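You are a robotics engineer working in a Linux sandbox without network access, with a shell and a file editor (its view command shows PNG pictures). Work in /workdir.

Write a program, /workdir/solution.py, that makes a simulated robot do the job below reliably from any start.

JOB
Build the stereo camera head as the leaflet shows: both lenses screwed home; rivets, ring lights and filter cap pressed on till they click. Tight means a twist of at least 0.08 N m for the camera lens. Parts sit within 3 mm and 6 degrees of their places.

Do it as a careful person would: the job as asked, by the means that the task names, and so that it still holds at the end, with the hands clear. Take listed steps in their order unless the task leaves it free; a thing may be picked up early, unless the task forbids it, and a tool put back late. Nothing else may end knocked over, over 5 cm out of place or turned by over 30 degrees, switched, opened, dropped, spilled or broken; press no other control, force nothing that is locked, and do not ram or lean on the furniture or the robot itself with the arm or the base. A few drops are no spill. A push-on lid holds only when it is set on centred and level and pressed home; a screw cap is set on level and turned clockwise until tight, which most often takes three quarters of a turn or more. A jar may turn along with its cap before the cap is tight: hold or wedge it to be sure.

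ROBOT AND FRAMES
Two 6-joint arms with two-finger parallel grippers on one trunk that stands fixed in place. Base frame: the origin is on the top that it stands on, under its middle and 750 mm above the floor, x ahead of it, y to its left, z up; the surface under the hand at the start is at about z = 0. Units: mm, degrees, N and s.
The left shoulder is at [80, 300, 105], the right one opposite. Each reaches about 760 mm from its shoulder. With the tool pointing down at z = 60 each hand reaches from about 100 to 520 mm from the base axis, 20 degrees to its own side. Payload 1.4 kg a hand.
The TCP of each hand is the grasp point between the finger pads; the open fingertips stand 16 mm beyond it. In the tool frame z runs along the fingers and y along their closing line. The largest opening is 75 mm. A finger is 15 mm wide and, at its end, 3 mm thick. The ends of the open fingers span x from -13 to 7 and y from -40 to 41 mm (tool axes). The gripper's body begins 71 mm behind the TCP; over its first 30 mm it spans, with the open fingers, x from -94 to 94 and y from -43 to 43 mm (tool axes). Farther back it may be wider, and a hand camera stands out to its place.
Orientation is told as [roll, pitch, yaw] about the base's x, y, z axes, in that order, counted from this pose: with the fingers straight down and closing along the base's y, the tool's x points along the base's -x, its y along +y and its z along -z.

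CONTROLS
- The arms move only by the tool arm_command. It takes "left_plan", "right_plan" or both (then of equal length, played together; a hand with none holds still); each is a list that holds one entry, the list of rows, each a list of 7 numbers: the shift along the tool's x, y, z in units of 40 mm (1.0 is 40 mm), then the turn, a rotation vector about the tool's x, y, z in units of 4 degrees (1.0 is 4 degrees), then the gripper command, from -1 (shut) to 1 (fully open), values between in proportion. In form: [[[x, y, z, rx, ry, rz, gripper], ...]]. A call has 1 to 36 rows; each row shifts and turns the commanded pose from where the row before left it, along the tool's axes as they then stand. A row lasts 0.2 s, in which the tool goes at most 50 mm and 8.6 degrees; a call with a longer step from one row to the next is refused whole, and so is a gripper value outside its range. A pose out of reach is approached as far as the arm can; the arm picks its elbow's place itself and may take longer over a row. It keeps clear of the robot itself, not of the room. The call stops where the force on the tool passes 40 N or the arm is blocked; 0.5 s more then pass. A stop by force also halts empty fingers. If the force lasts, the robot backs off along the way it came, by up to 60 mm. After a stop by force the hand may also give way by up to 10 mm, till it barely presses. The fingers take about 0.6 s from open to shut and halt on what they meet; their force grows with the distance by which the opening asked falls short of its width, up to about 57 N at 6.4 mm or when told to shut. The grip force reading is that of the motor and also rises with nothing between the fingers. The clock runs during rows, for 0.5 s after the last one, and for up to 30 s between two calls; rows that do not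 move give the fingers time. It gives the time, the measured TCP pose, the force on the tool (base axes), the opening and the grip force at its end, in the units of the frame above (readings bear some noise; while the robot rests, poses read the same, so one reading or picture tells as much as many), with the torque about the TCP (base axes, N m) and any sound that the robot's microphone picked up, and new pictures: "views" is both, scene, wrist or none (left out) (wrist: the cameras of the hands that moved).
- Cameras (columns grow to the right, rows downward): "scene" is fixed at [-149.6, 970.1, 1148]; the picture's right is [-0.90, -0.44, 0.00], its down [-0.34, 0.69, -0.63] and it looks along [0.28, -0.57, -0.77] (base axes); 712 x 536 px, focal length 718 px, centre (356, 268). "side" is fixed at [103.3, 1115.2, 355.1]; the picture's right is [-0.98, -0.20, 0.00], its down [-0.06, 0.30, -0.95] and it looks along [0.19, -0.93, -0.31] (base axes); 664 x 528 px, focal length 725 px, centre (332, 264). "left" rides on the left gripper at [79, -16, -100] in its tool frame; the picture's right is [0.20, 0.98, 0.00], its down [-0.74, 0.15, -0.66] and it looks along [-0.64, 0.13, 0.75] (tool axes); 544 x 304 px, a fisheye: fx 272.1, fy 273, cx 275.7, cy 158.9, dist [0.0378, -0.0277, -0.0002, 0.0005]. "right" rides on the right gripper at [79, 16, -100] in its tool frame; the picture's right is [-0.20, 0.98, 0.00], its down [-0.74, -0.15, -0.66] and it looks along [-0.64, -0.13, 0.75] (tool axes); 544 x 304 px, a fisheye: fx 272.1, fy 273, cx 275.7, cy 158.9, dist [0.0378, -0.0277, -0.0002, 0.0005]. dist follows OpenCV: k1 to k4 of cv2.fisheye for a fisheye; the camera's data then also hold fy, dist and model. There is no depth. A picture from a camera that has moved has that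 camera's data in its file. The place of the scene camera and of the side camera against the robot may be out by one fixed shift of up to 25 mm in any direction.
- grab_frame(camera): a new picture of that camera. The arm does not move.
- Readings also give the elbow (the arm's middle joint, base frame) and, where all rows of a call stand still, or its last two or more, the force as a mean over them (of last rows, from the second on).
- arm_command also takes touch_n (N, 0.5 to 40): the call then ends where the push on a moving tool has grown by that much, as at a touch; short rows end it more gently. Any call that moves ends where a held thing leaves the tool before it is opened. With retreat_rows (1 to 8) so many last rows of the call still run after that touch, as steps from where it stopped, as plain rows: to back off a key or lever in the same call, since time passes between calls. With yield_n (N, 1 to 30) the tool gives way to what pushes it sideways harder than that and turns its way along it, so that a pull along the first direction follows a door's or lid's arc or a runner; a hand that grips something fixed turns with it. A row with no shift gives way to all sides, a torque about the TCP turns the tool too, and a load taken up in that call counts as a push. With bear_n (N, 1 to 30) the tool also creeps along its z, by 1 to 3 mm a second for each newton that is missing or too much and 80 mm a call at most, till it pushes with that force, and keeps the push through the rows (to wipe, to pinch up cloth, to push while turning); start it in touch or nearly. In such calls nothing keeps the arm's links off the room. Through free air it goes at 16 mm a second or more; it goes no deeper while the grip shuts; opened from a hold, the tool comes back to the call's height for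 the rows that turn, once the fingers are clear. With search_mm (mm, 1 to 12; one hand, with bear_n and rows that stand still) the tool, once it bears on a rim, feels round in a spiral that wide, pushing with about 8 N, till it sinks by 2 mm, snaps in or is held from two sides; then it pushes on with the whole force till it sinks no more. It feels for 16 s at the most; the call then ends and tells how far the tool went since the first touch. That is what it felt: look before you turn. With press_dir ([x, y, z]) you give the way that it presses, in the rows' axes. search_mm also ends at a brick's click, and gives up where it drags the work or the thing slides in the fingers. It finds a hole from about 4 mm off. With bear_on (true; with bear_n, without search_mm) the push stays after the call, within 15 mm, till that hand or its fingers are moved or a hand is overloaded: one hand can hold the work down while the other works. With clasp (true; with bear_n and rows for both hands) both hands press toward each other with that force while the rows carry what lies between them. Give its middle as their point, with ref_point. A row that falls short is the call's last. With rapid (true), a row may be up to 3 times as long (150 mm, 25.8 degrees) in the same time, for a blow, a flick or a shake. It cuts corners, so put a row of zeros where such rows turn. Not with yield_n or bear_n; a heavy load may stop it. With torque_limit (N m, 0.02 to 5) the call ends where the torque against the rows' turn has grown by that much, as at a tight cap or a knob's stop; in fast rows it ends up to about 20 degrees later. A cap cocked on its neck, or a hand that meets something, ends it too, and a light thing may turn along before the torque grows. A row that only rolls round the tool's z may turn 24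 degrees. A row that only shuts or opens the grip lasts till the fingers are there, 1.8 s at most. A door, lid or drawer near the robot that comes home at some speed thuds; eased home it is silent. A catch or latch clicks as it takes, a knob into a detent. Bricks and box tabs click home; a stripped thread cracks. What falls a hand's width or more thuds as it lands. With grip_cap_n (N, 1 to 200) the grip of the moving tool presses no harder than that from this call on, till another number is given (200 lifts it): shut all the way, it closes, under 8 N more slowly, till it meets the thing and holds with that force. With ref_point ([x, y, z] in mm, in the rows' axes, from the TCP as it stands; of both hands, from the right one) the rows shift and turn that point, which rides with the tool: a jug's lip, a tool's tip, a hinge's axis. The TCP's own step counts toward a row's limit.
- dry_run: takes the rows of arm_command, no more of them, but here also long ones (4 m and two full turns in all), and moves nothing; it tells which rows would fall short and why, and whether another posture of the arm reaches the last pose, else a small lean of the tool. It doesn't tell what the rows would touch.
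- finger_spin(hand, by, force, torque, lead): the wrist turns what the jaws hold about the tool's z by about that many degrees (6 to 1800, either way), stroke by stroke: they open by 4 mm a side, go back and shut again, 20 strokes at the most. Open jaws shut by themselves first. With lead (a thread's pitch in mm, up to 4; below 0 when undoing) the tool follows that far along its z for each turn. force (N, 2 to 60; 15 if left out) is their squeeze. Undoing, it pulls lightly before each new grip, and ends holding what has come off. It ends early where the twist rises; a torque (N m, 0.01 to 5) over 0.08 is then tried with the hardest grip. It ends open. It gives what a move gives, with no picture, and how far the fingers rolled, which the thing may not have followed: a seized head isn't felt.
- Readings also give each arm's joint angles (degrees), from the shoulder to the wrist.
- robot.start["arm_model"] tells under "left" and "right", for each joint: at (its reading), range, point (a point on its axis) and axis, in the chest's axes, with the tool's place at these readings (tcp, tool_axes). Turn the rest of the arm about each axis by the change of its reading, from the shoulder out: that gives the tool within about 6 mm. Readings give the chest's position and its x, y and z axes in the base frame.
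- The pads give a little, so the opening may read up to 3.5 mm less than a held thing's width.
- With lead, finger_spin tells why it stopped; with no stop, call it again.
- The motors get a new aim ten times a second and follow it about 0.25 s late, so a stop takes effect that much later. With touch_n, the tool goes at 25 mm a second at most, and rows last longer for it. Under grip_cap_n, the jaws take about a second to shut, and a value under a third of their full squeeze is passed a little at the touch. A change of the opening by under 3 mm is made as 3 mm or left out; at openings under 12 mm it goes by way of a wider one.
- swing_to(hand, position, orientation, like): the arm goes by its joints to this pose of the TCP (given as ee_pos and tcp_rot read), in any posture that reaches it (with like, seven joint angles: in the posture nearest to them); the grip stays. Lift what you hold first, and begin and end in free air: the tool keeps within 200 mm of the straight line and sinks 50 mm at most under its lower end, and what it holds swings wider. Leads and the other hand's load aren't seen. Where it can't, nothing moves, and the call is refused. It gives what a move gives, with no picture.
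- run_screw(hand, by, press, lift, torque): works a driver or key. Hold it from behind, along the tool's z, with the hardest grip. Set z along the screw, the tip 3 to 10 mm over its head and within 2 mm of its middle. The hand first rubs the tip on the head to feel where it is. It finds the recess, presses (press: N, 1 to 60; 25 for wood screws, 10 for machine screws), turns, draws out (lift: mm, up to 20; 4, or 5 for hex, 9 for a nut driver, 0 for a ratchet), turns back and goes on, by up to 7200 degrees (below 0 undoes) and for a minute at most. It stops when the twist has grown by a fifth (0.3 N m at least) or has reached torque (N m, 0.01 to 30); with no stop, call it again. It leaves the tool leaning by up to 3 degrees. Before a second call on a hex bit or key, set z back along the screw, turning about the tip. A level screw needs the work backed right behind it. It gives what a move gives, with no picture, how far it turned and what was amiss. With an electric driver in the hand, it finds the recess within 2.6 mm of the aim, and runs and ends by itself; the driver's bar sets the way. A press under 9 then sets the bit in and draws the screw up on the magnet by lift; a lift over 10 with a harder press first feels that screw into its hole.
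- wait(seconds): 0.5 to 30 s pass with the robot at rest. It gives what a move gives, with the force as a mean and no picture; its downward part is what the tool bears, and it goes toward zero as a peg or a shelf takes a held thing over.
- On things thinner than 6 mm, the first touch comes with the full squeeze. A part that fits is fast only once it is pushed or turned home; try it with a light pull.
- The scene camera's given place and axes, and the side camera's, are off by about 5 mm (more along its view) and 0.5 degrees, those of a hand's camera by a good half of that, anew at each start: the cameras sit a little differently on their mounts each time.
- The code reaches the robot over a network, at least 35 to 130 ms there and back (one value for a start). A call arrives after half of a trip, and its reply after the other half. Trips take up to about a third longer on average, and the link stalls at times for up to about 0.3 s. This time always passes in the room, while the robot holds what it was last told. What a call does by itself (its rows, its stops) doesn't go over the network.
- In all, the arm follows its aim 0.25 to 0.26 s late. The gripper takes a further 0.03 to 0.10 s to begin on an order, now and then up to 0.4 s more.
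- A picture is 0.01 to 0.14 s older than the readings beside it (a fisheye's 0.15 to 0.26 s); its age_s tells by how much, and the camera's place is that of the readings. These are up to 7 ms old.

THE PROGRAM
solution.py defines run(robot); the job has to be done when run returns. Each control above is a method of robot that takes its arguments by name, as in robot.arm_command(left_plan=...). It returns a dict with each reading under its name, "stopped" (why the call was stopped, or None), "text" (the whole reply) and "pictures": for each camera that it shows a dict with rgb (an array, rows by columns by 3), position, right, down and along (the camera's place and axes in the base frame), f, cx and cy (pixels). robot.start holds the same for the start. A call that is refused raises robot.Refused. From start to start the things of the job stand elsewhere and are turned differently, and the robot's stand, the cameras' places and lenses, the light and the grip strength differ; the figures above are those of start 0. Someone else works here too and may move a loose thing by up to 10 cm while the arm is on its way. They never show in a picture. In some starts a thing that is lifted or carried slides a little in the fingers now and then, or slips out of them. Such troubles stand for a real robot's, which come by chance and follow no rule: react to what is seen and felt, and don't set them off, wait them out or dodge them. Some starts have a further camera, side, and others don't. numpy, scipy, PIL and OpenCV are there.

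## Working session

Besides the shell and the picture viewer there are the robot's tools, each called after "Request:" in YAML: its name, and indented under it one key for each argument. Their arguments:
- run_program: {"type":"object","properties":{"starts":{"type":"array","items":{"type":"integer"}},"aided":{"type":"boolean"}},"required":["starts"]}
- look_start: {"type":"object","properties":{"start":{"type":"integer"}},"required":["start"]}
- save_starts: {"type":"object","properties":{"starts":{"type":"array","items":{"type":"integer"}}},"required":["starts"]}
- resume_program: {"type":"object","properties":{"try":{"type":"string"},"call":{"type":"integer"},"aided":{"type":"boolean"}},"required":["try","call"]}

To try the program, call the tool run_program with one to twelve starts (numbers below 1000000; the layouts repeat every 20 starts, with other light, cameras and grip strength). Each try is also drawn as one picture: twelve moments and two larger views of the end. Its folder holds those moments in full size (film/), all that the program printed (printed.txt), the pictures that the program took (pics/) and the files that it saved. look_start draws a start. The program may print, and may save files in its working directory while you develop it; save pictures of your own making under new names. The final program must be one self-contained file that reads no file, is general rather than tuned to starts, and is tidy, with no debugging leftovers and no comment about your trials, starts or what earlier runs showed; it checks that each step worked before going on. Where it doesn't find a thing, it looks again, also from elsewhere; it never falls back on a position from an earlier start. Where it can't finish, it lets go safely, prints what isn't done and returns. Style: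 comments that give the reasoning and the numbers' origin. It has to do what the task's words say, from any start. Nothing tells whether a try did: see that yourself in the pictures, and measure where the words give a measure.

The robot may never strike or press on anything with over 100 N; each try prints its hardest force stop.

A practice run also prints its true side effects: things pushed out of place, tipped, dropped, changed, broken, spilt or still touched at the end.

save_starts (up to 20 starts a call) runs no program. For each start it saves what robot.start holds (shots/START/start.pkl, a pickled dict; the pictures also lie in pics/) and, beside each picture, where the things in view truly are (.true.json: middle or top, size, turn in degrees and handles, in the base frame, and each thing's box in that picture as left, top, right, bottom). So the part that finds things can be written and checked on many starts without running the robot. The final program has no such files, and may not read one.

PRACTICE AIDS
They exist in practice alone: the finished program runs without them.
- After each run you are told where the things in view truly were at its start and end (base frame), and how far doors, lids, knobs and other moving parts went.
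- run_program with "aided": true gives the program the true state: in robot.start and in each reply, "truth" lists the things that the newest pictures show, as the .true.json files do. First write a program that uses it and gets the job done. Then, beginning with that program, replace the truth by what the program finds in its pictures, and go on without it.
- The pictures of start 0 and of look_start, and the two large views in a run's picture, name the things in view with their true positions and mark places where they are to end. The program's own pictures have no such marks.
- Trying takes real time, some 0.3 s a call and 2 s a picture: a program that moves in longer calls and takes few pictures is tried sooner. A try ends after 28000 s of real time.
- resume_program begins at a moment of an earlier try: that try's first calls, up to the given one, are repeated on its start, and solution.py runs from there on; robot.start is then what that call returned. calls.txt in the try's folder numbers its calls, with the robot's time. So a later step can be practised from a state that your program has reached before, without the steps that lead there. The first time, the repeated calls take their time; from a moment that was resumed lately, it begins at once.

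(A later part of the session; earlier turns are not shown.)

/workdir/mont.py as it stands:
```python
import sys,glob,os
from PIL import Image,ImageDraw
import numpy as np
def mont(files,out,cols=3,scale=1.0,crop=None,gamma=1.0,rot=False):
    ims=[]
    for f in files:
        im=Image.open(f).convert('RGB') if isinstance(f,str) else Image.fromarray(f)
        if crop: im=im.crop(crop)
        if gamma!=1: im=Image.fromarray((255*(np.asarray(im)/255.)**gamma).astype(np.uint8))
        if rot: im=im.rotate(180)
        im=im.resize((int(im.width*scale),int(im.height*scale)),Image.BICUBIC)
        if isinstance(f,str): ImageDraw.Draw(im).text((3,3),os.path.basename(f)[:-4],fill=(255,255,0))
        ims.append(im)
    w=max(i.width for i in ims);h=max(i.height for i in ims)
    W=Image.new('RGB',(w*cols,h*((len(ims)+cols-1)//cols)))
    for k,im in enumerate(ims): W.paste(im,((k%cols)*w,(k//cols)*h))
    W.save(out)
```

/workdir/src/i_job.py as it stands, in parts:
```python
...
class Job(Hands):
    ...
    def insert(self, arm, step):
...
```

Request:
run_program:
  starts: [60,62,67,89,70,72,74,75,68,81,79,76]

```text
start 60: the program ran to its end; ended at 1275 s after 696 calls; force stops 0; side effects: none; picture: runs/030_start60/film.png
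truly, at the start (base frame, mm): camera housing middle [296.0, 160.0, 21.0], turned 28.0 degrees; dot projector middle [246.0, 643.0, 25.0], turned -94.0 degrees; face plate middle [398.0, 579.0, 28.0], turned 74.0 degrees; sensor board middle [306.0, 616.0, 18.0], turned -94.0 degrees; lens mount middle [242.0, 579.0, 17.0], turned -94.0 degrees; sensor board middle [301.0, 526.0, 18.0], turned -94.0 degrees; lens mount middle [238.0, 513.0, 17.0], turned -94.0 degrees; push rivet middle [270.0, -108.0, 21.0], turned -91.0 degrees; push rivet middle [269.0, -158.0, 21.0], turned -91.0 degrees; push rivet middle [269.0, -208.0, 21.0], turned -91.0 degrees; push rivet middle [268.0, -258.0, 21.0], turned -91.0 degrees; camera lens middle [352.0, -124.0, 22.0], turned -91.0 degrees; camera lens middle [351.0, -190.0, 22.0], turned -91.0 degrees; ring light middle [418.0, -137.0, 10.0], turned -91.0 degrees; ring light middle [417.0, -233.0, 10.0], turned -91.0 degrees; filter cap middle [350.0, -252.0, 12.0], turned -91.0 degrees
truly, at the end (base frame, mm): camera housing middle [184.0, -33.0, 21.0], turned 58.0 degrees; dot projector middle [184.0, -33.0, 39.0], turned 148.0 degrees; face plate middle [185.0, -33.0, 52.0], turned -122.0 degrees; sensor board middle [159.0, -76.0, 28.0], turned -123.0 degrees; lens mount middle [159.0, -76.0, 42.0], turned -123.0 degrees; sensor board middle [211.0, 9.0, 28.0], turned -123.0 degrees; lens mount middle [211.0, 9.0, 42.0], turned -123.0 degrees; push rivet middle [109.0, -93.0, 44.0], turned -44.0 degrees; push rivet middle [260.0, 26.0, 44.0], turned -77.0 degrees; push rivet middle [164.0, -127.0, 44.0], turned -47.0 degrees; push rivet middle [205.0, 61.0, 44.0], turned -48.0 degrees; camera lens middle [159.0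, -76.0, 65.0], turned -109.0 degrees; camera lens middle [211.0, 9.0, 65.0], turned -109.0 degrees; ring light middle [159.0, -76.0, 52.0], turned -109.0 degrees; ring light middle [212.0, 9.0, 52.0], turned -107.0 degrees; filter cap middle [184.0, -33.0, 54.0], turned -19.0 degrees
The camera head is built.

start 62: the program ran to its end; ended at 1220 s after 690 calls; force stops 0; side effects: none; picture: runs/030_start62/film.png
truly, at the start (base frame, mm): camera housing middle [212.0, 142.0, 21.0], turned -136.0 degrees; dot projector middle [245.0, 558.0, 25.0], turned -90.0 degrees; face plate middle [416.0, 570.0, 25.0], turned -92.0 degrees; sensor board middle [307.0, 535.0, 18.0], turned -90.0 degrees; lens mount middle [245.0, 494.0, 17.0], turned -90.0 degrees; sensor board middle [307.0, 445.0, 18.0], turned -90.0 degrees; lens mount middle [245.0, 428.0, 17.0], turned -90.0 degrees; push rivet middle [271.0, -146.0, 21.0], turned -90.0 degrees; push rivet middle [271.0, -196.0, 21.0], turned -90.0 degrees; push rivet middle [270.0, -246.0, 21.0], turned -90.0 degrees; push rivet middle [270.0, -296.0, 21.0], turned -90.0 degrees; camera lens middle [353.0, -161.0, 22.0], turned -90.0 degrees; camera lens middle [352.0, -227.0, 22.0], turned -90.0 degrees; ring light middle [419.0, -173.0, 10.0], turned -90.0 degrees; ring light middle [418.0, -269.0, 10.0], turned -90.0 degrees; filter cap middle [352.0, -289.0, 12.0], turned -90.0 degrees
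truly, at the end (base frame, mm): camera housing middle [219.0, -44.0, 21.0], turned -150.0 degrees; dot projector middle [219.0, -45.0, 39.0], turned 120.0 degrees; face plate middle [219.0, -45.0, 52.0], turned 30.0 degrees; sensor board middle [176.0, -69.0, 28.0], turned -152.0 degrees; lens mount middle [175.0, -69.0, 42.0], turned -152.0 degrees; sensor board middle [263.0, -20.0, 28.0], turned -150.0 degrees; lens mount middle [263.0, -20.0, 42.0], turned -151.0 degrees; push rivet middle [125.0, -60.0, 44.0], turned -60.0 degrees; push rivet middle [314.0, -28.0, 44.0], turned -62.0 degrees; push rivet middle [157.0, -117.0, 44.0], turned -46.0 degrees; push rivet middle [282.0, 29.0, 44.0], turned -79.0 degrees; camera lens middle [175.0, -69.0, 65.0], turned -109.0 degrees; camera lens middle [263.0, -20.0, 65.0], turned -123.0 degrees; ring light middle [176.0, -69.0, 52.0], turned -108.0 degrees; ring light middle [263.0, -20.0, 52.0], turned -32.0 degrees; filter cap middle [219.0, -45.0, 54.0], turned -47.0 degrees
The camera head is built.

start 67: the program ran to its end; ended at 1275 s after 746 calls; force stops 0; side effects: none; picture: runs/030_start67/film.png
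truly, at the start (base frame, mm): camera housing middle [223.0, 98.0, 21.0], turned 91.0 degrees; dot projector middle [234.0, 572.0, 25.0], turned -90.0 degrees; face plate middle [310.0, 406.0, 24.0], turned 89.0 degrees; sensor board middle [296.0, 549.0, 18.0], turned -90.0 degrees; lens mount middle [234.0, 508.0, 17.0], turned -90.0 degrees; sensor board middle [295.0, 459.0, 19.0], turned -90.0 degrees; lens mount middle [233.0, 442.0, 17.0], turned -90.0 degrees; push rivet middle [265.0, -155.0, 21.0], turned -90.0 degrees; push rivet middle [265.0, -205.0, 21.0], turned -90.0 degrees; push rivet middle [265.0, -255.0, 21.0], turned -90.0 degrees; push rivet middle [265.0, -305.0, 21.0], turned -90.0 degrees; camera lens middle [347.0, -170.0, 22.0], turned -90.0 degrees; camera lens middle [347.0, -236.0, 22.0], turned -90.0 degrees; ring light middle [413.0, -182.0, 10.0], turned -90.0 degrees; ring light middle [413.0, -278.0, 10.0], turned -90.0 degrees; filter cap middle [347.0, -298.0, 12.0], turned -90.0 degrees
truly, at the end (base frame, mm): camera housing middle [175.0, -25.0, 21.0], turned 76.0 degrees; dot projector middle [175.0, -25.0, 39.0], turned 77.0 degrees; face plate middle [175.0, -25.0, 52.0], turned -104.0 degrees; sensor board middle [188.0, 24.0, 28.0], turned -104.0 degrees; lens mount middle [187.0, 24.0, 42.0], turned -105.0 degrees; sensor board middle [163.0, -74.0, 28.0], turned -102.0 degrees; lens mount middle [164.0, -73.0, 42.0], turned -105.0 degrees; push rivet middle [166.0, 70.0, 44.0], turned -56.0 degrees; push rivet middle [185.0, -121.0, 44.0], turned -58.0 degrees; push rivet middle [229.0, 55.0, 44.0], turned -43.0 degrees; push rivet middle [122.0, -105.0, 44.0], turned -14.0 degrees; camera lens middle [187.0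, 24.0, 65.0], turned -75.0 degrees; camera lens middle [164.0, -73.0, 65.0], turned -31.0 degrees; ring light middle [187.0, 24.0, 52.0], turned -104.0 degrees; ring light middle [163.0, -73.0, 52.0], turned -29.0 degrees; filter cap middle [175.0, -25.0, 54.0], turned -13.0 degrees
The camera head is built.

start 89: the program ran to its end; ended at 1273 s after 706 calls; force stops 0; side effects: none; picture: runs/030_start89/film.png
truly, at the start (base frame, mm): camera housing middle [244.0, 55.0, 21.0], turned -117.0 degrees; dot projector middle [233.0, 433.0, 25.0], turned -86.0 degrees; face plate middle [396.0, 405.0, 28.0], turned 97.0 degrees; sensor board middle [297.0, 415.0, 18.0], turned -86.0 degrees; lens mount middle [238.0, 370.0, 17.0], turned -86.0 degrees; sensor board middle [304.0, 325.0, 18.0], turned -86.0 degrees; lens mount middle [243.0, 304.0, 17.0], turned -86.0 degrees; push rivet middle [265.0, -255.0, 21.0], turned -90.0 degrees; push rivet middle [265.0, -305.0, 21.0], turned -90.0 degrees; push rivet middle [265.0, -355.0, 21.0], turned -90.0 degrees; push rivet middle [265.0, -405.0, 21.0], turned -90.0 degrees; camera lens middle [347.0, -270.0, 22.0], turned -90.0 degrees; camera lens middle [347.0, -336.0, 22.0], turned -90.0 degrees; ring light middle [413.0, -282.0, 10.0], turned -90.0 degrees; ring light middle [413.0, -378.0, 10.0], turned -90.0 degrees; filter cap middle [347.0, -398.0, 12.0], turned -90.0 degrees
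truly, at the end (base frame, mm): camera housing middle [166.0, -26.0, 21.0], turned -102.0 degrees; dot projector middle [166.0, -26.0, 39.0], turned 168.0 degrees; face plate middle [166.0, -26.0, 52.0], turned -102.0 degrees; sensor board middle [176.0, 23.0, 28.0], turned -103.0 degrees; lens mount middle [176.0, 23.0, 42.0], turned -104.0 degrees; sensor board middle [155.0, -75.0, 28.0], turned -103.0 degrees; lens mount middle [156.0, -75.0, 42.0], turned -103.0 degrees; push rivet middle [153.0, 69.0, 44.0], turned -26.0 degrees; push rivet middle [179.0, -121.0, 44.0], turned -27.0 degrees; push rivet middle [216.0, 56.0, 44.0], turned 2.0 degrees; push rivet middle [115.0, -108.0, 44.0], turned 2.0 degrees; camera lens middle [176.0, 23.0, 65.0], turned -14.0 degrees; camera lens middle [156.0, -75.0, 65.0], turned -28.0 degrees; ring light middle [177.0, 23.0, 52.0], turned -12.0 degrees; ring light middle [156.0, -75.0, 52.0], turned 63.0 degrees; filter cap middle [166.0, -26.0, 54.0], turned 64.0 degrees
The camera head is built.

start 70: the program ran to its end; ended at 1433 s after 823 calls; force stops 0; side effects: none; picture: runs/030_start70/film.png
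truly, at the start (base frame, mm): camera housing middle [267.0, 105.0, 21.0], turned -31.0 degrees; dot projector middle [235.0, 503.0, 25.0], turned -83.0 degrees; face plate middle [395.0, 454.0, 28.0], turned -83.0 degrees; sensor board middle [300.0, 488.0, 18.0], turned -83.0 degrees; lens mount middle [243.0, 440.0, 17.0], turned -83.0 degrees; sensor board middle [311.0, 399.0, 18.0], turned -83.0 degrees; lens mount middle [251.0, 374.0, 17.0], turned -83.0 degrees; push rivet middle [260.0, -182.0, 21.0], turned -90.0 degrees; push rivet middle [260.0, -232.0, 21.0], turned -90.0 degrees; push rivet middle [260.0, -282.0, 21.0], turned -90.0 degrees; push rivet middle [260.0, -332.0, 21.0], turned -90.0 degrees; camera lens middle [342.0, -197.0, 22.0], turned -90.0 degrees; camera lens middle [342.0, -263.0, 22.0], turned -90.0 degrees; ring light middle [408.0, -209.0, 10.0], turned -90.0 degrees; ring light middle [408.0, -305.0, 10.0], turned -90.0 degrees; filter cap middle [342.0, -325.0, 12.0], turned -90.0 degrees
truly, at the end (base frame, mm): camera housing middle [217.0, -61.0, 21.0], turned 30.0 degrees; dot projector middle [217.0, -61.0, 39.0], turned 120.0 degrees; face plate middle [218.0, -61.0, 52.0], turned 29.0 degrees; sensor board middle [174.0, -85.0, 28.0], turned -151.0 degrees; lens mount middle [173.0, -85.0, 42.0], turned -150.0 degrees; sensor board middle [261.0, -36.0, 28.0], turned -151.0 degrees; lens mount middle [261.0, -36.0, 42.0], turned -151.0 degrees; push rivet middle [155.0, -134.0, 44.0], turned -72.0 degrees; push rivet middle [280.0, 12.0, 44.0], turned -72.0 degrees; push rivet middle [122.0, -77.0, 44.0], turned -13.0 degrees; push rivet middle [312.0, -44.0, 44.0], turned -42.0 degrees; camera lens middle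 [173.0, -85.0, 65.0], turned -104.0 degrees; camera lens middle [261.0, -36.0, 65.0], turned -43.0 degrees; ring light middle [174.0, -85.0, 52.0], turned -104.0 degrees; ring light middle [261.0, -36.0, 52.0], turned -43.0 degrees; filter cap middle [217.0, -61.0, 54.0], turned -117.0 degrees
The camera head is built.

start 72: the program ran to its end; ended at 1288 s after 736 calls; force stops 0; side effects: none; picture: runs/030_start72/film.png
truly, at the start (base frame, mm): camera housing middle [226.0, 144.0, 21.0], turned 20.0 degrees; dot projector middle [242.0, 591.0, 25.0], turned -89.0 degrees; face plate middle [405.0, 563.0, 27.0], turned -109.0 degrees; sensor board middle [304.0, 568.0, 18.0], turned -89.0 degrees; lens mount middle [243.0, 527.0, 17.0], turned -89.0 degrees; sensor board middle [305.0, 478.0, 18.0], turned -89.0 degrees; lens mount middle [243.0, 461.0, 17.0], turned -89.0 degrees; push rivet middle [271.0, -113.0, 21.0], turned -91.0 degrees; push rivet middle [270.0, -163.0, 21.0], turned -91.0 degrees; push rivet middle [268.0, -213.0, 21.0], turned -91.0 degrees; push rivet middle [267.0, -263.0, 21.0], turned -91.0 degrees; camera lens middle [353.0, -130.0, 22.0], turned -91.0 degrees; camera lens middle [351.0, -196.0, 22.0], turned -91.0 degrees; ring light middle [418.0, -144.0, 10.0], turned -91.0 degrees; ring light middle [416.0, -240.0, 10.0], turned -91.0 degrees; filter cap middle [349.0, -258.0, 12.0], turned -91.0 degrees
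truly, at the end (base frame, mm): camera housing middle [171.0, -22.0, 21.0], turned 80.0 degrees; dot projector middle [171.0, -21.0, 39.0], turned 80.0 degrees; face plate middle [171.0, -21.0, 52.0], turned 80.0 degrees; sensor board middle [180.0, 28.0, 28.0], turned -100.0 degrees; lens mount middle [179.0, 28.0, 42.0], turned -101.0 degrees; sensor board middle [162.0, -71.0, 28.0], turned -98.0 degrees; lens mount middle [162.0, -71.0, 42.0], turned -102.0 degrees; push rivet middle [123.0, -105.0, 44.0], turned -52.0 degrees; push rivet middle [219.0, 62.0, 44.0], turned -81.0 degrees; push rivet middle [187.0, -116.0, 44.0], turned -52.0 degrees; push rivet middle [155.0, 73.0, 44.0], turned -40.0 degrees; camera lens middle [162.0, -71.0, 65.0], turned -103.0 degrees; camera lens middle [179.0, 28.0, 65.0], turned -102.0 degrees; ring light middle [162.0, -71.0, 52.0], turned -101.0 degrees; ring light middle [180.0, 28.0, 52.0], turned -102.0 degrees; filter cap middle [171.0, -21.0, 54.0], turned -26.0 degrees
The camera head is built.

start 74: the program ran to its end; ended at 1448 s after 839 calls; force stops 0; side effects: none; picture: runs/030_start74/film.png
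truly, at the start (base frame, mm): camera housing middle [228.0, 288.0, 21.0], turned -110.0 degrees; dot projector middle [245.0, 658.0, 25.0], turned -90.0 degrees; face plate middle [332.0, 512.0, 27.0], turned -92.0 degrees; sensor board middle [307.0, 635.0, 18.0], turned -90.0 degrees; lens mount middle [245.0, 594.0, 17.0], turned -90.0 degrees; sensor board middle [307.0, 545.0, 19.0], turned -90.0 degrees; lens mount middle [245.0, 528.0, 17.0], turned -90.0 degrees; push rivet middle [267.0, -54.0, 21.0], turned -88.0 degrees; push rivet middle [269.0, -104.0, 21.0], turned -88.0 degrees; push rivet middle [271.0, -154.0, 21.0], turned -88.0 degrees; push rivet middle [273.0, -204.0, 21.0], turned -88.0 degrees; camera lens middle [350.0, -65.0, 22.0], turned -88.0 degrees; camera lens middle [352.0, -131.0, 22.0], turned -88.0 degrees; ring light middle [416.0, -75.0, 10.0], turned -88.0 degrees; ring light middle [420.0, -171.0, 10.0], turned -88.0 degrees; filter cap middle [355.0, -193.0, 12.0], turned -88.0 degrees
truly, at the end (base frame, mm): camera housing middle [208.0, 82.0, 21.0], turned 161.0 degrees; dot projector middle [207.0, 82.0, 39.0], turned 160.0 degrees; face plate middle [208.0, 82.0, 52.0], turned 160.0 degrees; sensor board middle [255.0, 65.0, 28.0], turned 160.0 degrees; lens mount middle [255.0, 65.0, 42.0], turned 161.0 degrees; sensor board middle [161.0, 98.0, 28.0], turned 162.0 degrees; lens mount middle [160.0, 98.0, 42.0], turned 161.0 degrees; push rivet middle [111.0, 81.0, 44.0], turned -47.0 degrees; push rivet middle [304.0, 82.0, 44.0], turned -167.0 degrees; push rivet middle [282.0, 21.0, 44.0], turned -77.0 degrees; push rivet middle [133.0, 143.0, 44.0], turned -122.0 degrees; camera lens middle [255.0, 65.0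, 65.0], turned -138.0 degrees; camera lens middle [160.0, 98.0, 65.0], turned -49.0 degrees; ring light middle [255.0, 65.0, 52.0], turned -49.0 degrees; ring light middle [161.0, 99.0, 52.0], turned -154.0 degrees; filter cap middle [207.0, 82.0, 54.0], turned -139.0 degrees
The camera head is built.

start 75: the program ran to its end; ended at 1265 s after 702 calls; force stops 0; side effects: none; picture: runs/030_start75/film.png
truly, at the start (base frame, mm): camera housing middle [220.0, 179.0, 21.0], turned 100.0 degrees; dot projector middle [235.0, 630.0, 25.0], turned -90.0 degrees; face plate middle [409.0, 544.0, 28.0], turned -79.0 degrees; sensor board middle [297.0, 608.0, 18.0], turned -90.0 degrees; lens mount middle [235.0, 566.0, 17.0], turned -90.0 degrees; sensor board middle [298.0, 518.0, 18.0], turned -90.0 degrees; lens mount middle [236.0, 500.0, 17.0], turned -90.0 degrees; push rivet middle [263.0, -92.0, 21.0], turned -91.0 degrees; push rivet middle [262.0, -142.0, 21.0], turned -91.0 degrees; push rivet middle [261.0, -192.0, 21.0], turned -91.0 degrees; push rivet middle [260.0, -242.0, 21.0], turned -91.0 degrees; camera lens middle [345.0, -108.0, 22.0], turned -91.0 degrees; camera lens middle [344.0, -174.0, 22.0], turned -91.0 degrees; ring light middle [411.0, -122.0, 10.0], turned -91.0 degrees; ring light middle [409.0, -218.0, 10.0], turned -91.0 degrees; filter cap middle [342.0, -236.0, 12.0], turned -91.0 degrees
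truly, at the end (base frame, mm): camera housing middle [169.0, -16.0, 21.0], turned 70.0 degrees; dot projector middle [170.0, -15.0, 39.0], turned 70.0 degrees; face plate middle [169.0, -15.0, 52.0], turned 70.0 degrees; sensor board middle [153.0, -63.0, 28.0], turned -112.0 degrees; lens mount middle [153.0, -62.0, 42.0], turned 69.0 degrees; sensor board middle [186.0, 31.0, 28.0], turned -111.0 degrees; lens mount middle [187.0, 32.0, 42.0], turned -110.0 degrees; push rivet middle [108.0, -90.0, 44.0], turned -47.0 degrees; push rivet middle [231.0, 59.0, 44.0], turned -67.0 degrees; push rivet middle [170.0, -112.0, 44.0], turned -52.0 degrees; push rivet middle [169.0, 80.0, 44.0], turned -67.0 degrees; camera lens middle [153.0, -62.0, 65.0], turned -99.0 degrees; camera lens middle [187.0, 32.0, 65.0], turned -83.0 degrees; ring light middle [152.0, -62.0, 52.0], turned -98.0 degrees; ring light middle [186.0, 32.0, 52.0], turned -98.0 degrees; filter cap middle [170.0, -15.0, 54.0], turned -23.0 degrees
The camera head is built.

start 68: the program ran to its end; ended at 1239 s after 726 calls; force stops 0; side effects: none; picture: runs/030_start68/film.png
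truly, at the start (base frame, mm): camera housing middle [262.0, 87.0, 21.0], turned 179.0 degrees; dot projector middle [242.0, 430.0, 25.0], turned -87.0 degrees; face plate middle [375.0, 466.0, 24.0], turned 58.0 degrees; sensor board middle [305.0, 410.0, 19.0], turned -87.0 degrees; lens mount middle [245.0, 366.0, 17.0], turned -87.0 degrees; sensor board middle [309.0, 320.0, 18.0], turned -87.0 degrees; lens mount middle [248.0, 300.0, 17.0], turned -87.0 degrees; push rivet middle [265.0, -248.0, 21.0], turned -86.0 degrees; push rivet middle [269.0, -298.0, 21.0], turned -86.0 degrees; push rivet middle [272.0, -348.0, 21.0], turned -86.0 degrees; push rivet middle [275.0, -398.0, 21.0], turned -86.0 degrees; camera lens middle [348.0, -258.0, 22.0], turned -86.0 degrees; camera lens middle [352.0, -324.0, 22.0], turned -86.0 degrees; ring light middle [415.0, -266.0, 10.0], turned -86.0 degrees; ring light middle [421.0, -361.0, 10.0], turned -86.0 degrees; filter cap middle [356.0, -386.0, 12.0], turned -86.0 degrees
truly, at the end (base frame, mm): camera housing middle [210.0, -57.0, 21.0], turned -151.0 degrees; dot projector middle [210.0, -57.0, 39.0], turned -151.0 degrees; face plate middle [209.0, -57.0, 52.0], turned -151.0 degrees; sensor board middle [166.0, -81.0, 28.0], turned -152.0 degrees; lens mount middle [253.0, -32.0, 42.0], turned -153.0 degrees; sensor board middle [253.0, -32.0, 28.0], turned -153.0 degrees; lens mount middle [166.0, -81.0, 42.0], turned -153.0 degrees; push rivet middle [273.0, 16.0, 44.0], turned -100.0 degrees; push rivet middle [146.0, -129.0, 44.0], turned -24.0 degrees; push rivet middle [304.0, -41.0, 44.0], turned -25.0 degrees; push rivet middle [115.0, -73.0, 44.0], turned 5.0 degrees; camera lens middle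 [253.0, -32.0, 65.0], turned -118.0 degrees; camera lens middle [166.0, -81.0, 65.0], turned -27.0 degrees; ring light middle [253.0, -32.0, 52.0], turned -116.0 degrees; ring light middle [165.0, -81.0, 52.0], turned 66.0 degrees; filter cap middle [210.0, -57.0, 54.0], turned 49.0 degrees
The camera head is built.

start 81: the program ran to its end; ended at 1553 s after 927 calls; force stops 0; side effects: none; picture: runs/030_start81/film.png
truly, at the start (base frame, mm): camera housing middle [278.0, 71.0, 21.0], turned 62.0 degrees; dot projector middle [186.0, 538.0, 25.0], turned -86.0 degrees; face plate middle [319.0, 447.0, 28.0], turned -91.0 degrees; sensor board middle [250.0, 520.0, 18.0], turned -86.0 degrees; lens mount middle [191.0, 474.0, 17.0], turned -86.0 degrees; sensor board middle [257.0, 430.0, 20.0], turned -86.0 degrees; lens mount middle [196.0, 408.0, 17.0], turned -86.0 degrees; push rivet middle [218.0, -145.0, 21.0], turned -90.0 degrees; push rivet middle [218.0, -195.0, 21.0], turned -90.0 degrees; push rivet middle [218.0, -245.0, 21.0], turned -90.0 degrees; push rivet middle [218.0, -295.0, 21.0], turned -90.0 degrees; camera lens middle [300.0, -160.0, 22.0], turned -90.0 degrees; camera lens middle [300.0, -226.0, 22.0], turned -90.0 degrees; ring light middle [366.0, -172.0, 10.0], turned -90.0 degrees; ring light middle [366.0, -268.0, 10.0], turned -90.0 degrees; filter cap middle [300.0, -288.0, 12.0], turned -90.0 degrees
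truly, at the end (base frame, mm): camera housing middle [226.0, -27.0, 21.0], turned 3.0 degrees; dot projector middle [226.0, -27.0, 39.0], turned 93.0 degrees; face plate middle [226.0, -27.0, 52.0], turned -178.0 degrees; sensor board middle [275.0, -25.0, 28.0], turned -178.0 degrees; lens mount middle [275.0, -25.0, 42.0], turned -179.0 degrees; sensor board middle [176.0, -30.0, 28.0], turned -178.0 degrees; lens mount middle [176.0, -29.0, 42.0], turned -179.0 degrees; push rivet middle [134.0, 1.0, 44.0], turned -57.0 degrees; push rivet middle [318.0, -55.0, 44.0], turned -83.0 degrees; push rivet middle [137.0, -64.0, 44.0], turned 13.0 degrees; push rivet middle [315.0, 10.0, 44.0], turned -146.0 degrees; camera lens middle [176.0, -29.0, 65.0], turned -61.0 degrees; camera lens middle [275.0, -25.0, 65.0], turned -60.0 degrees; ring light middle [176.0, -29.0, 52.0], turned -89.0 degrees; ring light middle [276.0, -25.0, 52.0], turned -119.0 degrees; filter cap middle [226.0, -27.0, 54.0], turned -29.0 degrees
The camera head is built.

start 79: the program ran to its end; ended at 1295 s after 763 calls; force stops 0; side effects: none; picture: runs/030_start79/film.png
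truly, at the start (base frame, mm): camera housing middle [246.0, 139.0, 21.0], turned -109.0 degrees; dot projector middle [232.0, 593.0, 25.0], turned -80.0 degrees; face plate middle [331.0, 532.0, 29.0], turned -85.0 degrees; sensor board middle [297.0, 581.0, 18.0], turned -80.0 degrees; lens mount middle [243.0, 530.0, 17.0], turned -80.0 degrees; sensor board middle [312.0, 493.0, 18.0], turned -80.0 degrees; lens mount middle [254.0, 465.0, 17.0], turned -80.0 degrees; push rivet middle [259.0, -125.0, 21.0], turned -85.0 degrees; push rivet middle [263.0, -175.0, 21.0], turned -85.0 degrees; push rivet middle [267.0, -224.0, 21.0], turned -85.0 degrees; push rivet middle [272.0, -274.0, 21.0], turned -85.0 degrees; camera lens middle [342.0, -133.0, 22.0], turned -85.0 degrees; camera lens middle [347.0, -198.0, 22.0], turned -85.0 degrees; ring light middle [408.0, -139.0, 10.0], turned -85.0 degrees; ring light middle [417.0, -234.0, 10.0], turned -85.0 degrees; filter cap middle [353.0, -260.0, 12.0], turned -85.0 degrees
truly, at the end (base frame, mm): camera housing middle [164.0, -15.0, 21.0], turned -109.0 degrees; dot projector middle [163.0, -16.0, 39.0], turned 72.0 degrees; face plate middle [164.0, -16.0, 52.0], turned 71.0 degrees; sensor board middle [181.0, 32.0, 28.0], turned -109.0 degrees; lens mount middle [180.0, 31.0, 42.0], turned -111.0 degrees; sensor board middle [147.0, -63.0, 28.0], turned -111.0 degrees; lens mount middle [147.0, -63.0, 42.0], turned -111.0 degrees; push rivet middle [163.0, 81.0, 44.0], turned -59.0 degrees; push rivet middle [165.0, -112.0, 44.0], turned -43.0 degrees; push rivet middle [224.0, 59.0, 44.0], turned -102.0 degrees; push rivet middle [103.0, -90.0, 44.0], turned -10.0 degrees; camera lens middle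 [180.0, 31.0, 65.0], turned -91.0 degrees; camera lens middle [147.0, -63.0, 65.0], turned -105.0 degrees; ring light middle [180.0, 31.0, 52.0], turned -103.0 degrees; ring light middle [147.0, -63.0, 52.0], turned -104.0 degrees; filter cap middle [163.0, -16.0, 54.0], turned -104.0 degrees
The camera head is built.

start 76: the program ran to its end; ended at 1226 s after 720 calls; force stops 0; side effects: none; picture: runs/030_start76/film.png
truly, at the start (base frame, mm): camera housing middle [324.0, 115.0, 21.0], turned 142.0 degrees; dot projector middle [237.0, 519.0, 25.0], turned -90.0 degrees; face plate middle [369.0, 523.0, 27.0], turned -135.0 degrees; sensor board middle [299.0, 497.0, 18.0], turned -90.0 degrees; lens mount middle [237.0, 455.0, 17.0], turned -90.0 degrees; sensor board middle [299.0, 407.0, 18.0], turned -90.0 degrees; lens mount middle [237.0, 389.0, 17.0], turned -90.0 degrees; push rivet middle [276.0, -204.0, 21.0], turned -93.0 degrees; push rivet middle [273.0, -254.0, 21.0], turned -93.0 degrees; push rivet middle [271.0, -304.0, 21.0], turned -93.0 degrees; push rivet middle [268.0, -354.0, 21.0], turned -93.0 degrees; camera lens middle [357.0, -224.0, 22.0], turned -93.0 degrees; camera lens middle [354.0, -290.0, 22.0], turned -93.0 degrees; ring light middle [423.0, -240.0, 10.0], turned -93.0 degrees; ring light middle [417.0, -336.0, 10.0], turned -93.0 degrees; filter cap middle [350.0, -352.0, 12.0], turned -93.0 degrees
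truly, at the end (base frame, mm): camera housing middle [237.0, -52.0, 21.0], turned -158.0 degrees; dot projector middle [237.0, -52.0, 39.0], turned 111.0 degrees; face plate middle [238.0, -51.0, 52.0], turned -158.0 degrees; lens mount middle [190.0, -71.0, 42.0], turned 20.0 degrees; sensor board middle [190.0, -70.0, 28.0], turned -158.0 degrees; lens mount middle [284.0, -33.0, 42.0], turned -158.0 degrees; push rivet middle [333.0, -48.0, 44.0], turned -70.0 degrees; push rivet middle [141.0, -55.0, 44.0], turned -40.0 degrees; push rivet middle [309.0, 12.0, 44.0], turned -71.0 degrees; push rivet middle [165.0, -116.0, 44.0], turned -15.0 degrees; camera lens middle [284.0, -33.0, 65.0], turned -114.0 degrees; camera lens middle [190.0, -71.0, 65.0], turned -27.0 degrees; ring light middle [284.0, -33.0, 52.0], turned -123.0 degrees; ring light middle [191.0, -70.0, 52.0], turned 50.0 degrees; filter cap middle [237.0, -52.0, 54.0], turned -56.0 degrees; sensor tray middle [327.0, 452.0, 9.0], turned -90.0 degrees
The camera head is built.
```

View /workdir/runs/030_start76/film.png

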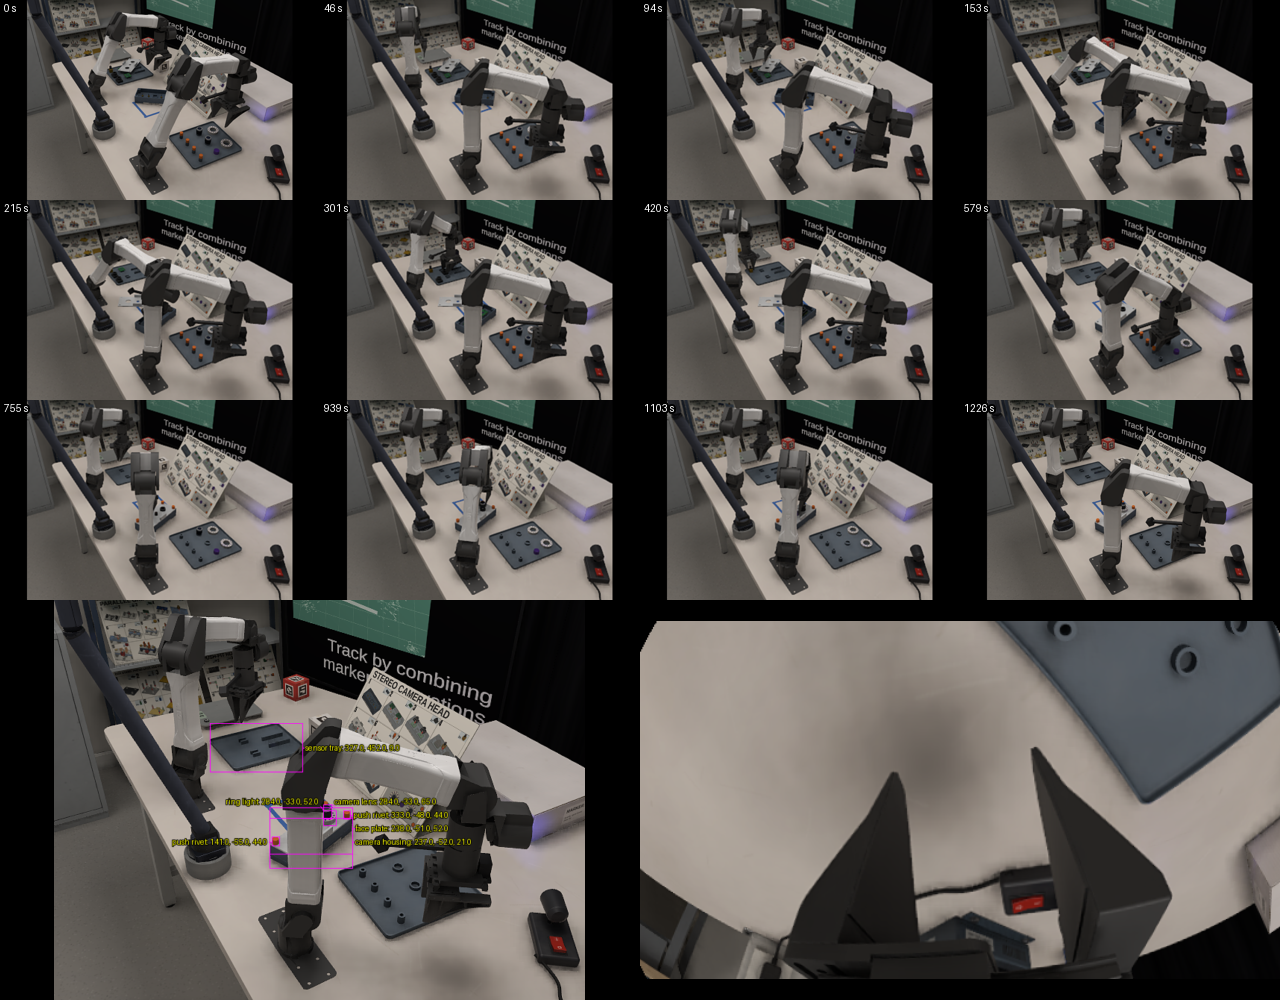

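```bash
cd /workdir; head -c 1500 runs/030_start76/calls.txt; echo; ls runs/030_start76 runs/030_start76/film; ls runs/030_start76/pics | wc -l; ls runs/030_start76/pics | head; for d in runs/030_*; do echo $d $(grep -o -E 'snap|click|pop|thud|crack|left the tool|stopped[^;]*' $d/calls.txt | sort | uniq -c | tr '\n' ' '); done
```

```text
1 0.8 s arm_command
2 1.6 s swing_to
3 4.2 s arm_command
4 4.9 s swing_to
5 5.0 s grab_frame
6 8.5 s arm_command
7 9.2 s swing_to
8 10.0 s arm_command
9 10.8 s swing_to
10 13.4 s arm_command
11 14.2 s swing_to
12 14.2 s grab_frame
13 17.7 s arm_command
14 18.5 s swing_to
15 24.1 s arm_command
16 24.9 s swing_to
17 24.9 s grab_frame
18 28.0 s arm_command
19 28.8 s swing_to
20 28.9 s grab_frame
21 32.6 s arm_command
22 33.4 s swing_to
23 33.5 s grab_frame
24 37.2 s arm_command
25 37.9 s swing_to
26 38.0 s grab_frame
27 41.5 s arm_command
28 42.3 s swing_to
29 42.4 s grab_frame
30 45.7 s arm_command
31 46.5 s swing_to
32 46.5 s grab_frame
33 49.4 s arm_command
34 50.2 s swing_to
35 50.3 s grab_frame
36 53.8 s arm_command
37 54.5 s swing_to
38 54.6 s grab_frame
39 57.7 s arm_command
40 58.5 s swing_to
41 58.6 s grab_frame
42 61.8 s arm_command
43 62.6 s swing_to
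44 62.7 s grab_frame
45 66.0 s arm_command
46 66.7 s swing_to
47 66.8 s grab_frame
48 72.7 s arm_command
49 73.5 s swing_to
50 79.1 s arm_command
51 79.9 s swing_to
52 79.9 s grab_frame
53 82.7 s arm_command
54 83.5 s swing_to
55 83.6 s grab_frame
56 86.7 s arm_command
57 87.4 s swing_to
58 87.5 s grab_frame
59 90.3 s arm_command
60 91.1 s swing_to
61 91.2 s grab_frame
62 93.9 s arm_command
63 94.6 s swing_to
64 94.7 s grab_frame
65 97.0 s arm_command
66 97.8 s swing_to
67 97.8 s grab_frame
68 99.9 s arm_command
69 100.7 s swing_to
70 100.7 s grab_frame
71 103.6 s arm_command
72 104.3 s swing_to
73 104.4 s grab_frame
74 1
runs/030_start76:
calls.txt
film
film.png
pics
printed.txt
solution.py

runs/030_start76/film:
00_0s.png
01_46s.png
02_94s.png
03_153s.png
04_215s.png
05_301s.png
06_420s.png
07_579s.png
08_755s.png
09_939s.png
10_1103s.png
11_1226s.png
380
000_left.json
000_left.png
000_right.json
000_right.png
000_scene.json
000_scene.png
000_side.json
000_side.png
005_left.json
005_left.png
runs/030_start60
runs/030_start62
runs/030_start67
runs/030_start68
runs/030_start70
runs/030_start72
runs/030_start74
runs/030_start75
runs/030_start76
runs/030_start79
runs/030_start81
runs/030_start89
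```

```bash
cd /workdir && ls runs/030_start76/pics | grep png | tr '\n' ' ' | cut -c1-1600; python - <<'EOF'
import glob,sys
sys.path.insert(0,'/workdir')
from mont import mont
fs=sorted(f for f in glob.glob('runs/030_start76/pics/*_left.png'))
sel=[f for f in fs if 150<=int(f.split('/')[-1][:3])<=290]
sel=sel[::3][:20]
mont(sel,'tmp/a.png',4,0.62); print([f.split('/')[-1][:3] for f in sel])
EOF
```

```text
000_left.png 000_right.png 000_scene.png 000_side.png 005_left.png 014_right.png 020_left.png 023_left.png 027_left.png 031_left.png 034_left.png 038_left.png 041_left.png 045_left.png 048_left.png 052_left.png 055_left.png 062_right.png 065_right.png 069_right.png 072_right.png 076_right.png 079_right.png 083_right.png 086_right.png 090_right.png 093_right.png 097_right.png 103_left.png 106_left.png 109_left.png 113_left.png 115_left.png 118_left.png 120_left.png 127_left.png 131_left.png 133_left.png 136_left.png 140_left.png 143_left.png 149_left.png 153_left.png 156_left.png 158_left.png 162_left.png 164_left.png 167_left.png 171_left.png 175_left.png 179_left.png 183_left.png 186_left.png 189_left.png 192_left.png 195_left.png 199_left.png 203_left.png 205_left.png 210_left.png 214_left.png 218_left.png 222_left.png 225_left.png 228_left.png 230_left.png 234_left.png 238_left.png 240_left.png 242_left.png 246_left.png 250_left.png 255_left.png 259_left.png 262_left.png 266_left.png 270_left.png 274_left.png 276_left.png 279_left.png 282_left.png 285_left.png 289_left.png 292_left.png 295_left.png 299_left.png 303_left.png 305_left.png 308_left.png 311_left.png 315_left.png 319_left.png 324_left.png 327_left.png 331_left.png 334_left.png 336_left.png 340_left.png 343_left.png 346_left.png 348_left.png 352_left.png 355_left.png 367_left.png 371_left.png 377_right.png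 379_right.png 381_right.png 384_right.png 387_right.png 390_right.png 394_right.png 401_right.png 408_right.png 411_right.png 413_right.png 416_right.png 419_right.png 422_right.png 425_right.png 429_right.p
['153', '162', '171', '183', '192', '203', '214', '225', '234', '242', '255', '266', '276', '285']
```

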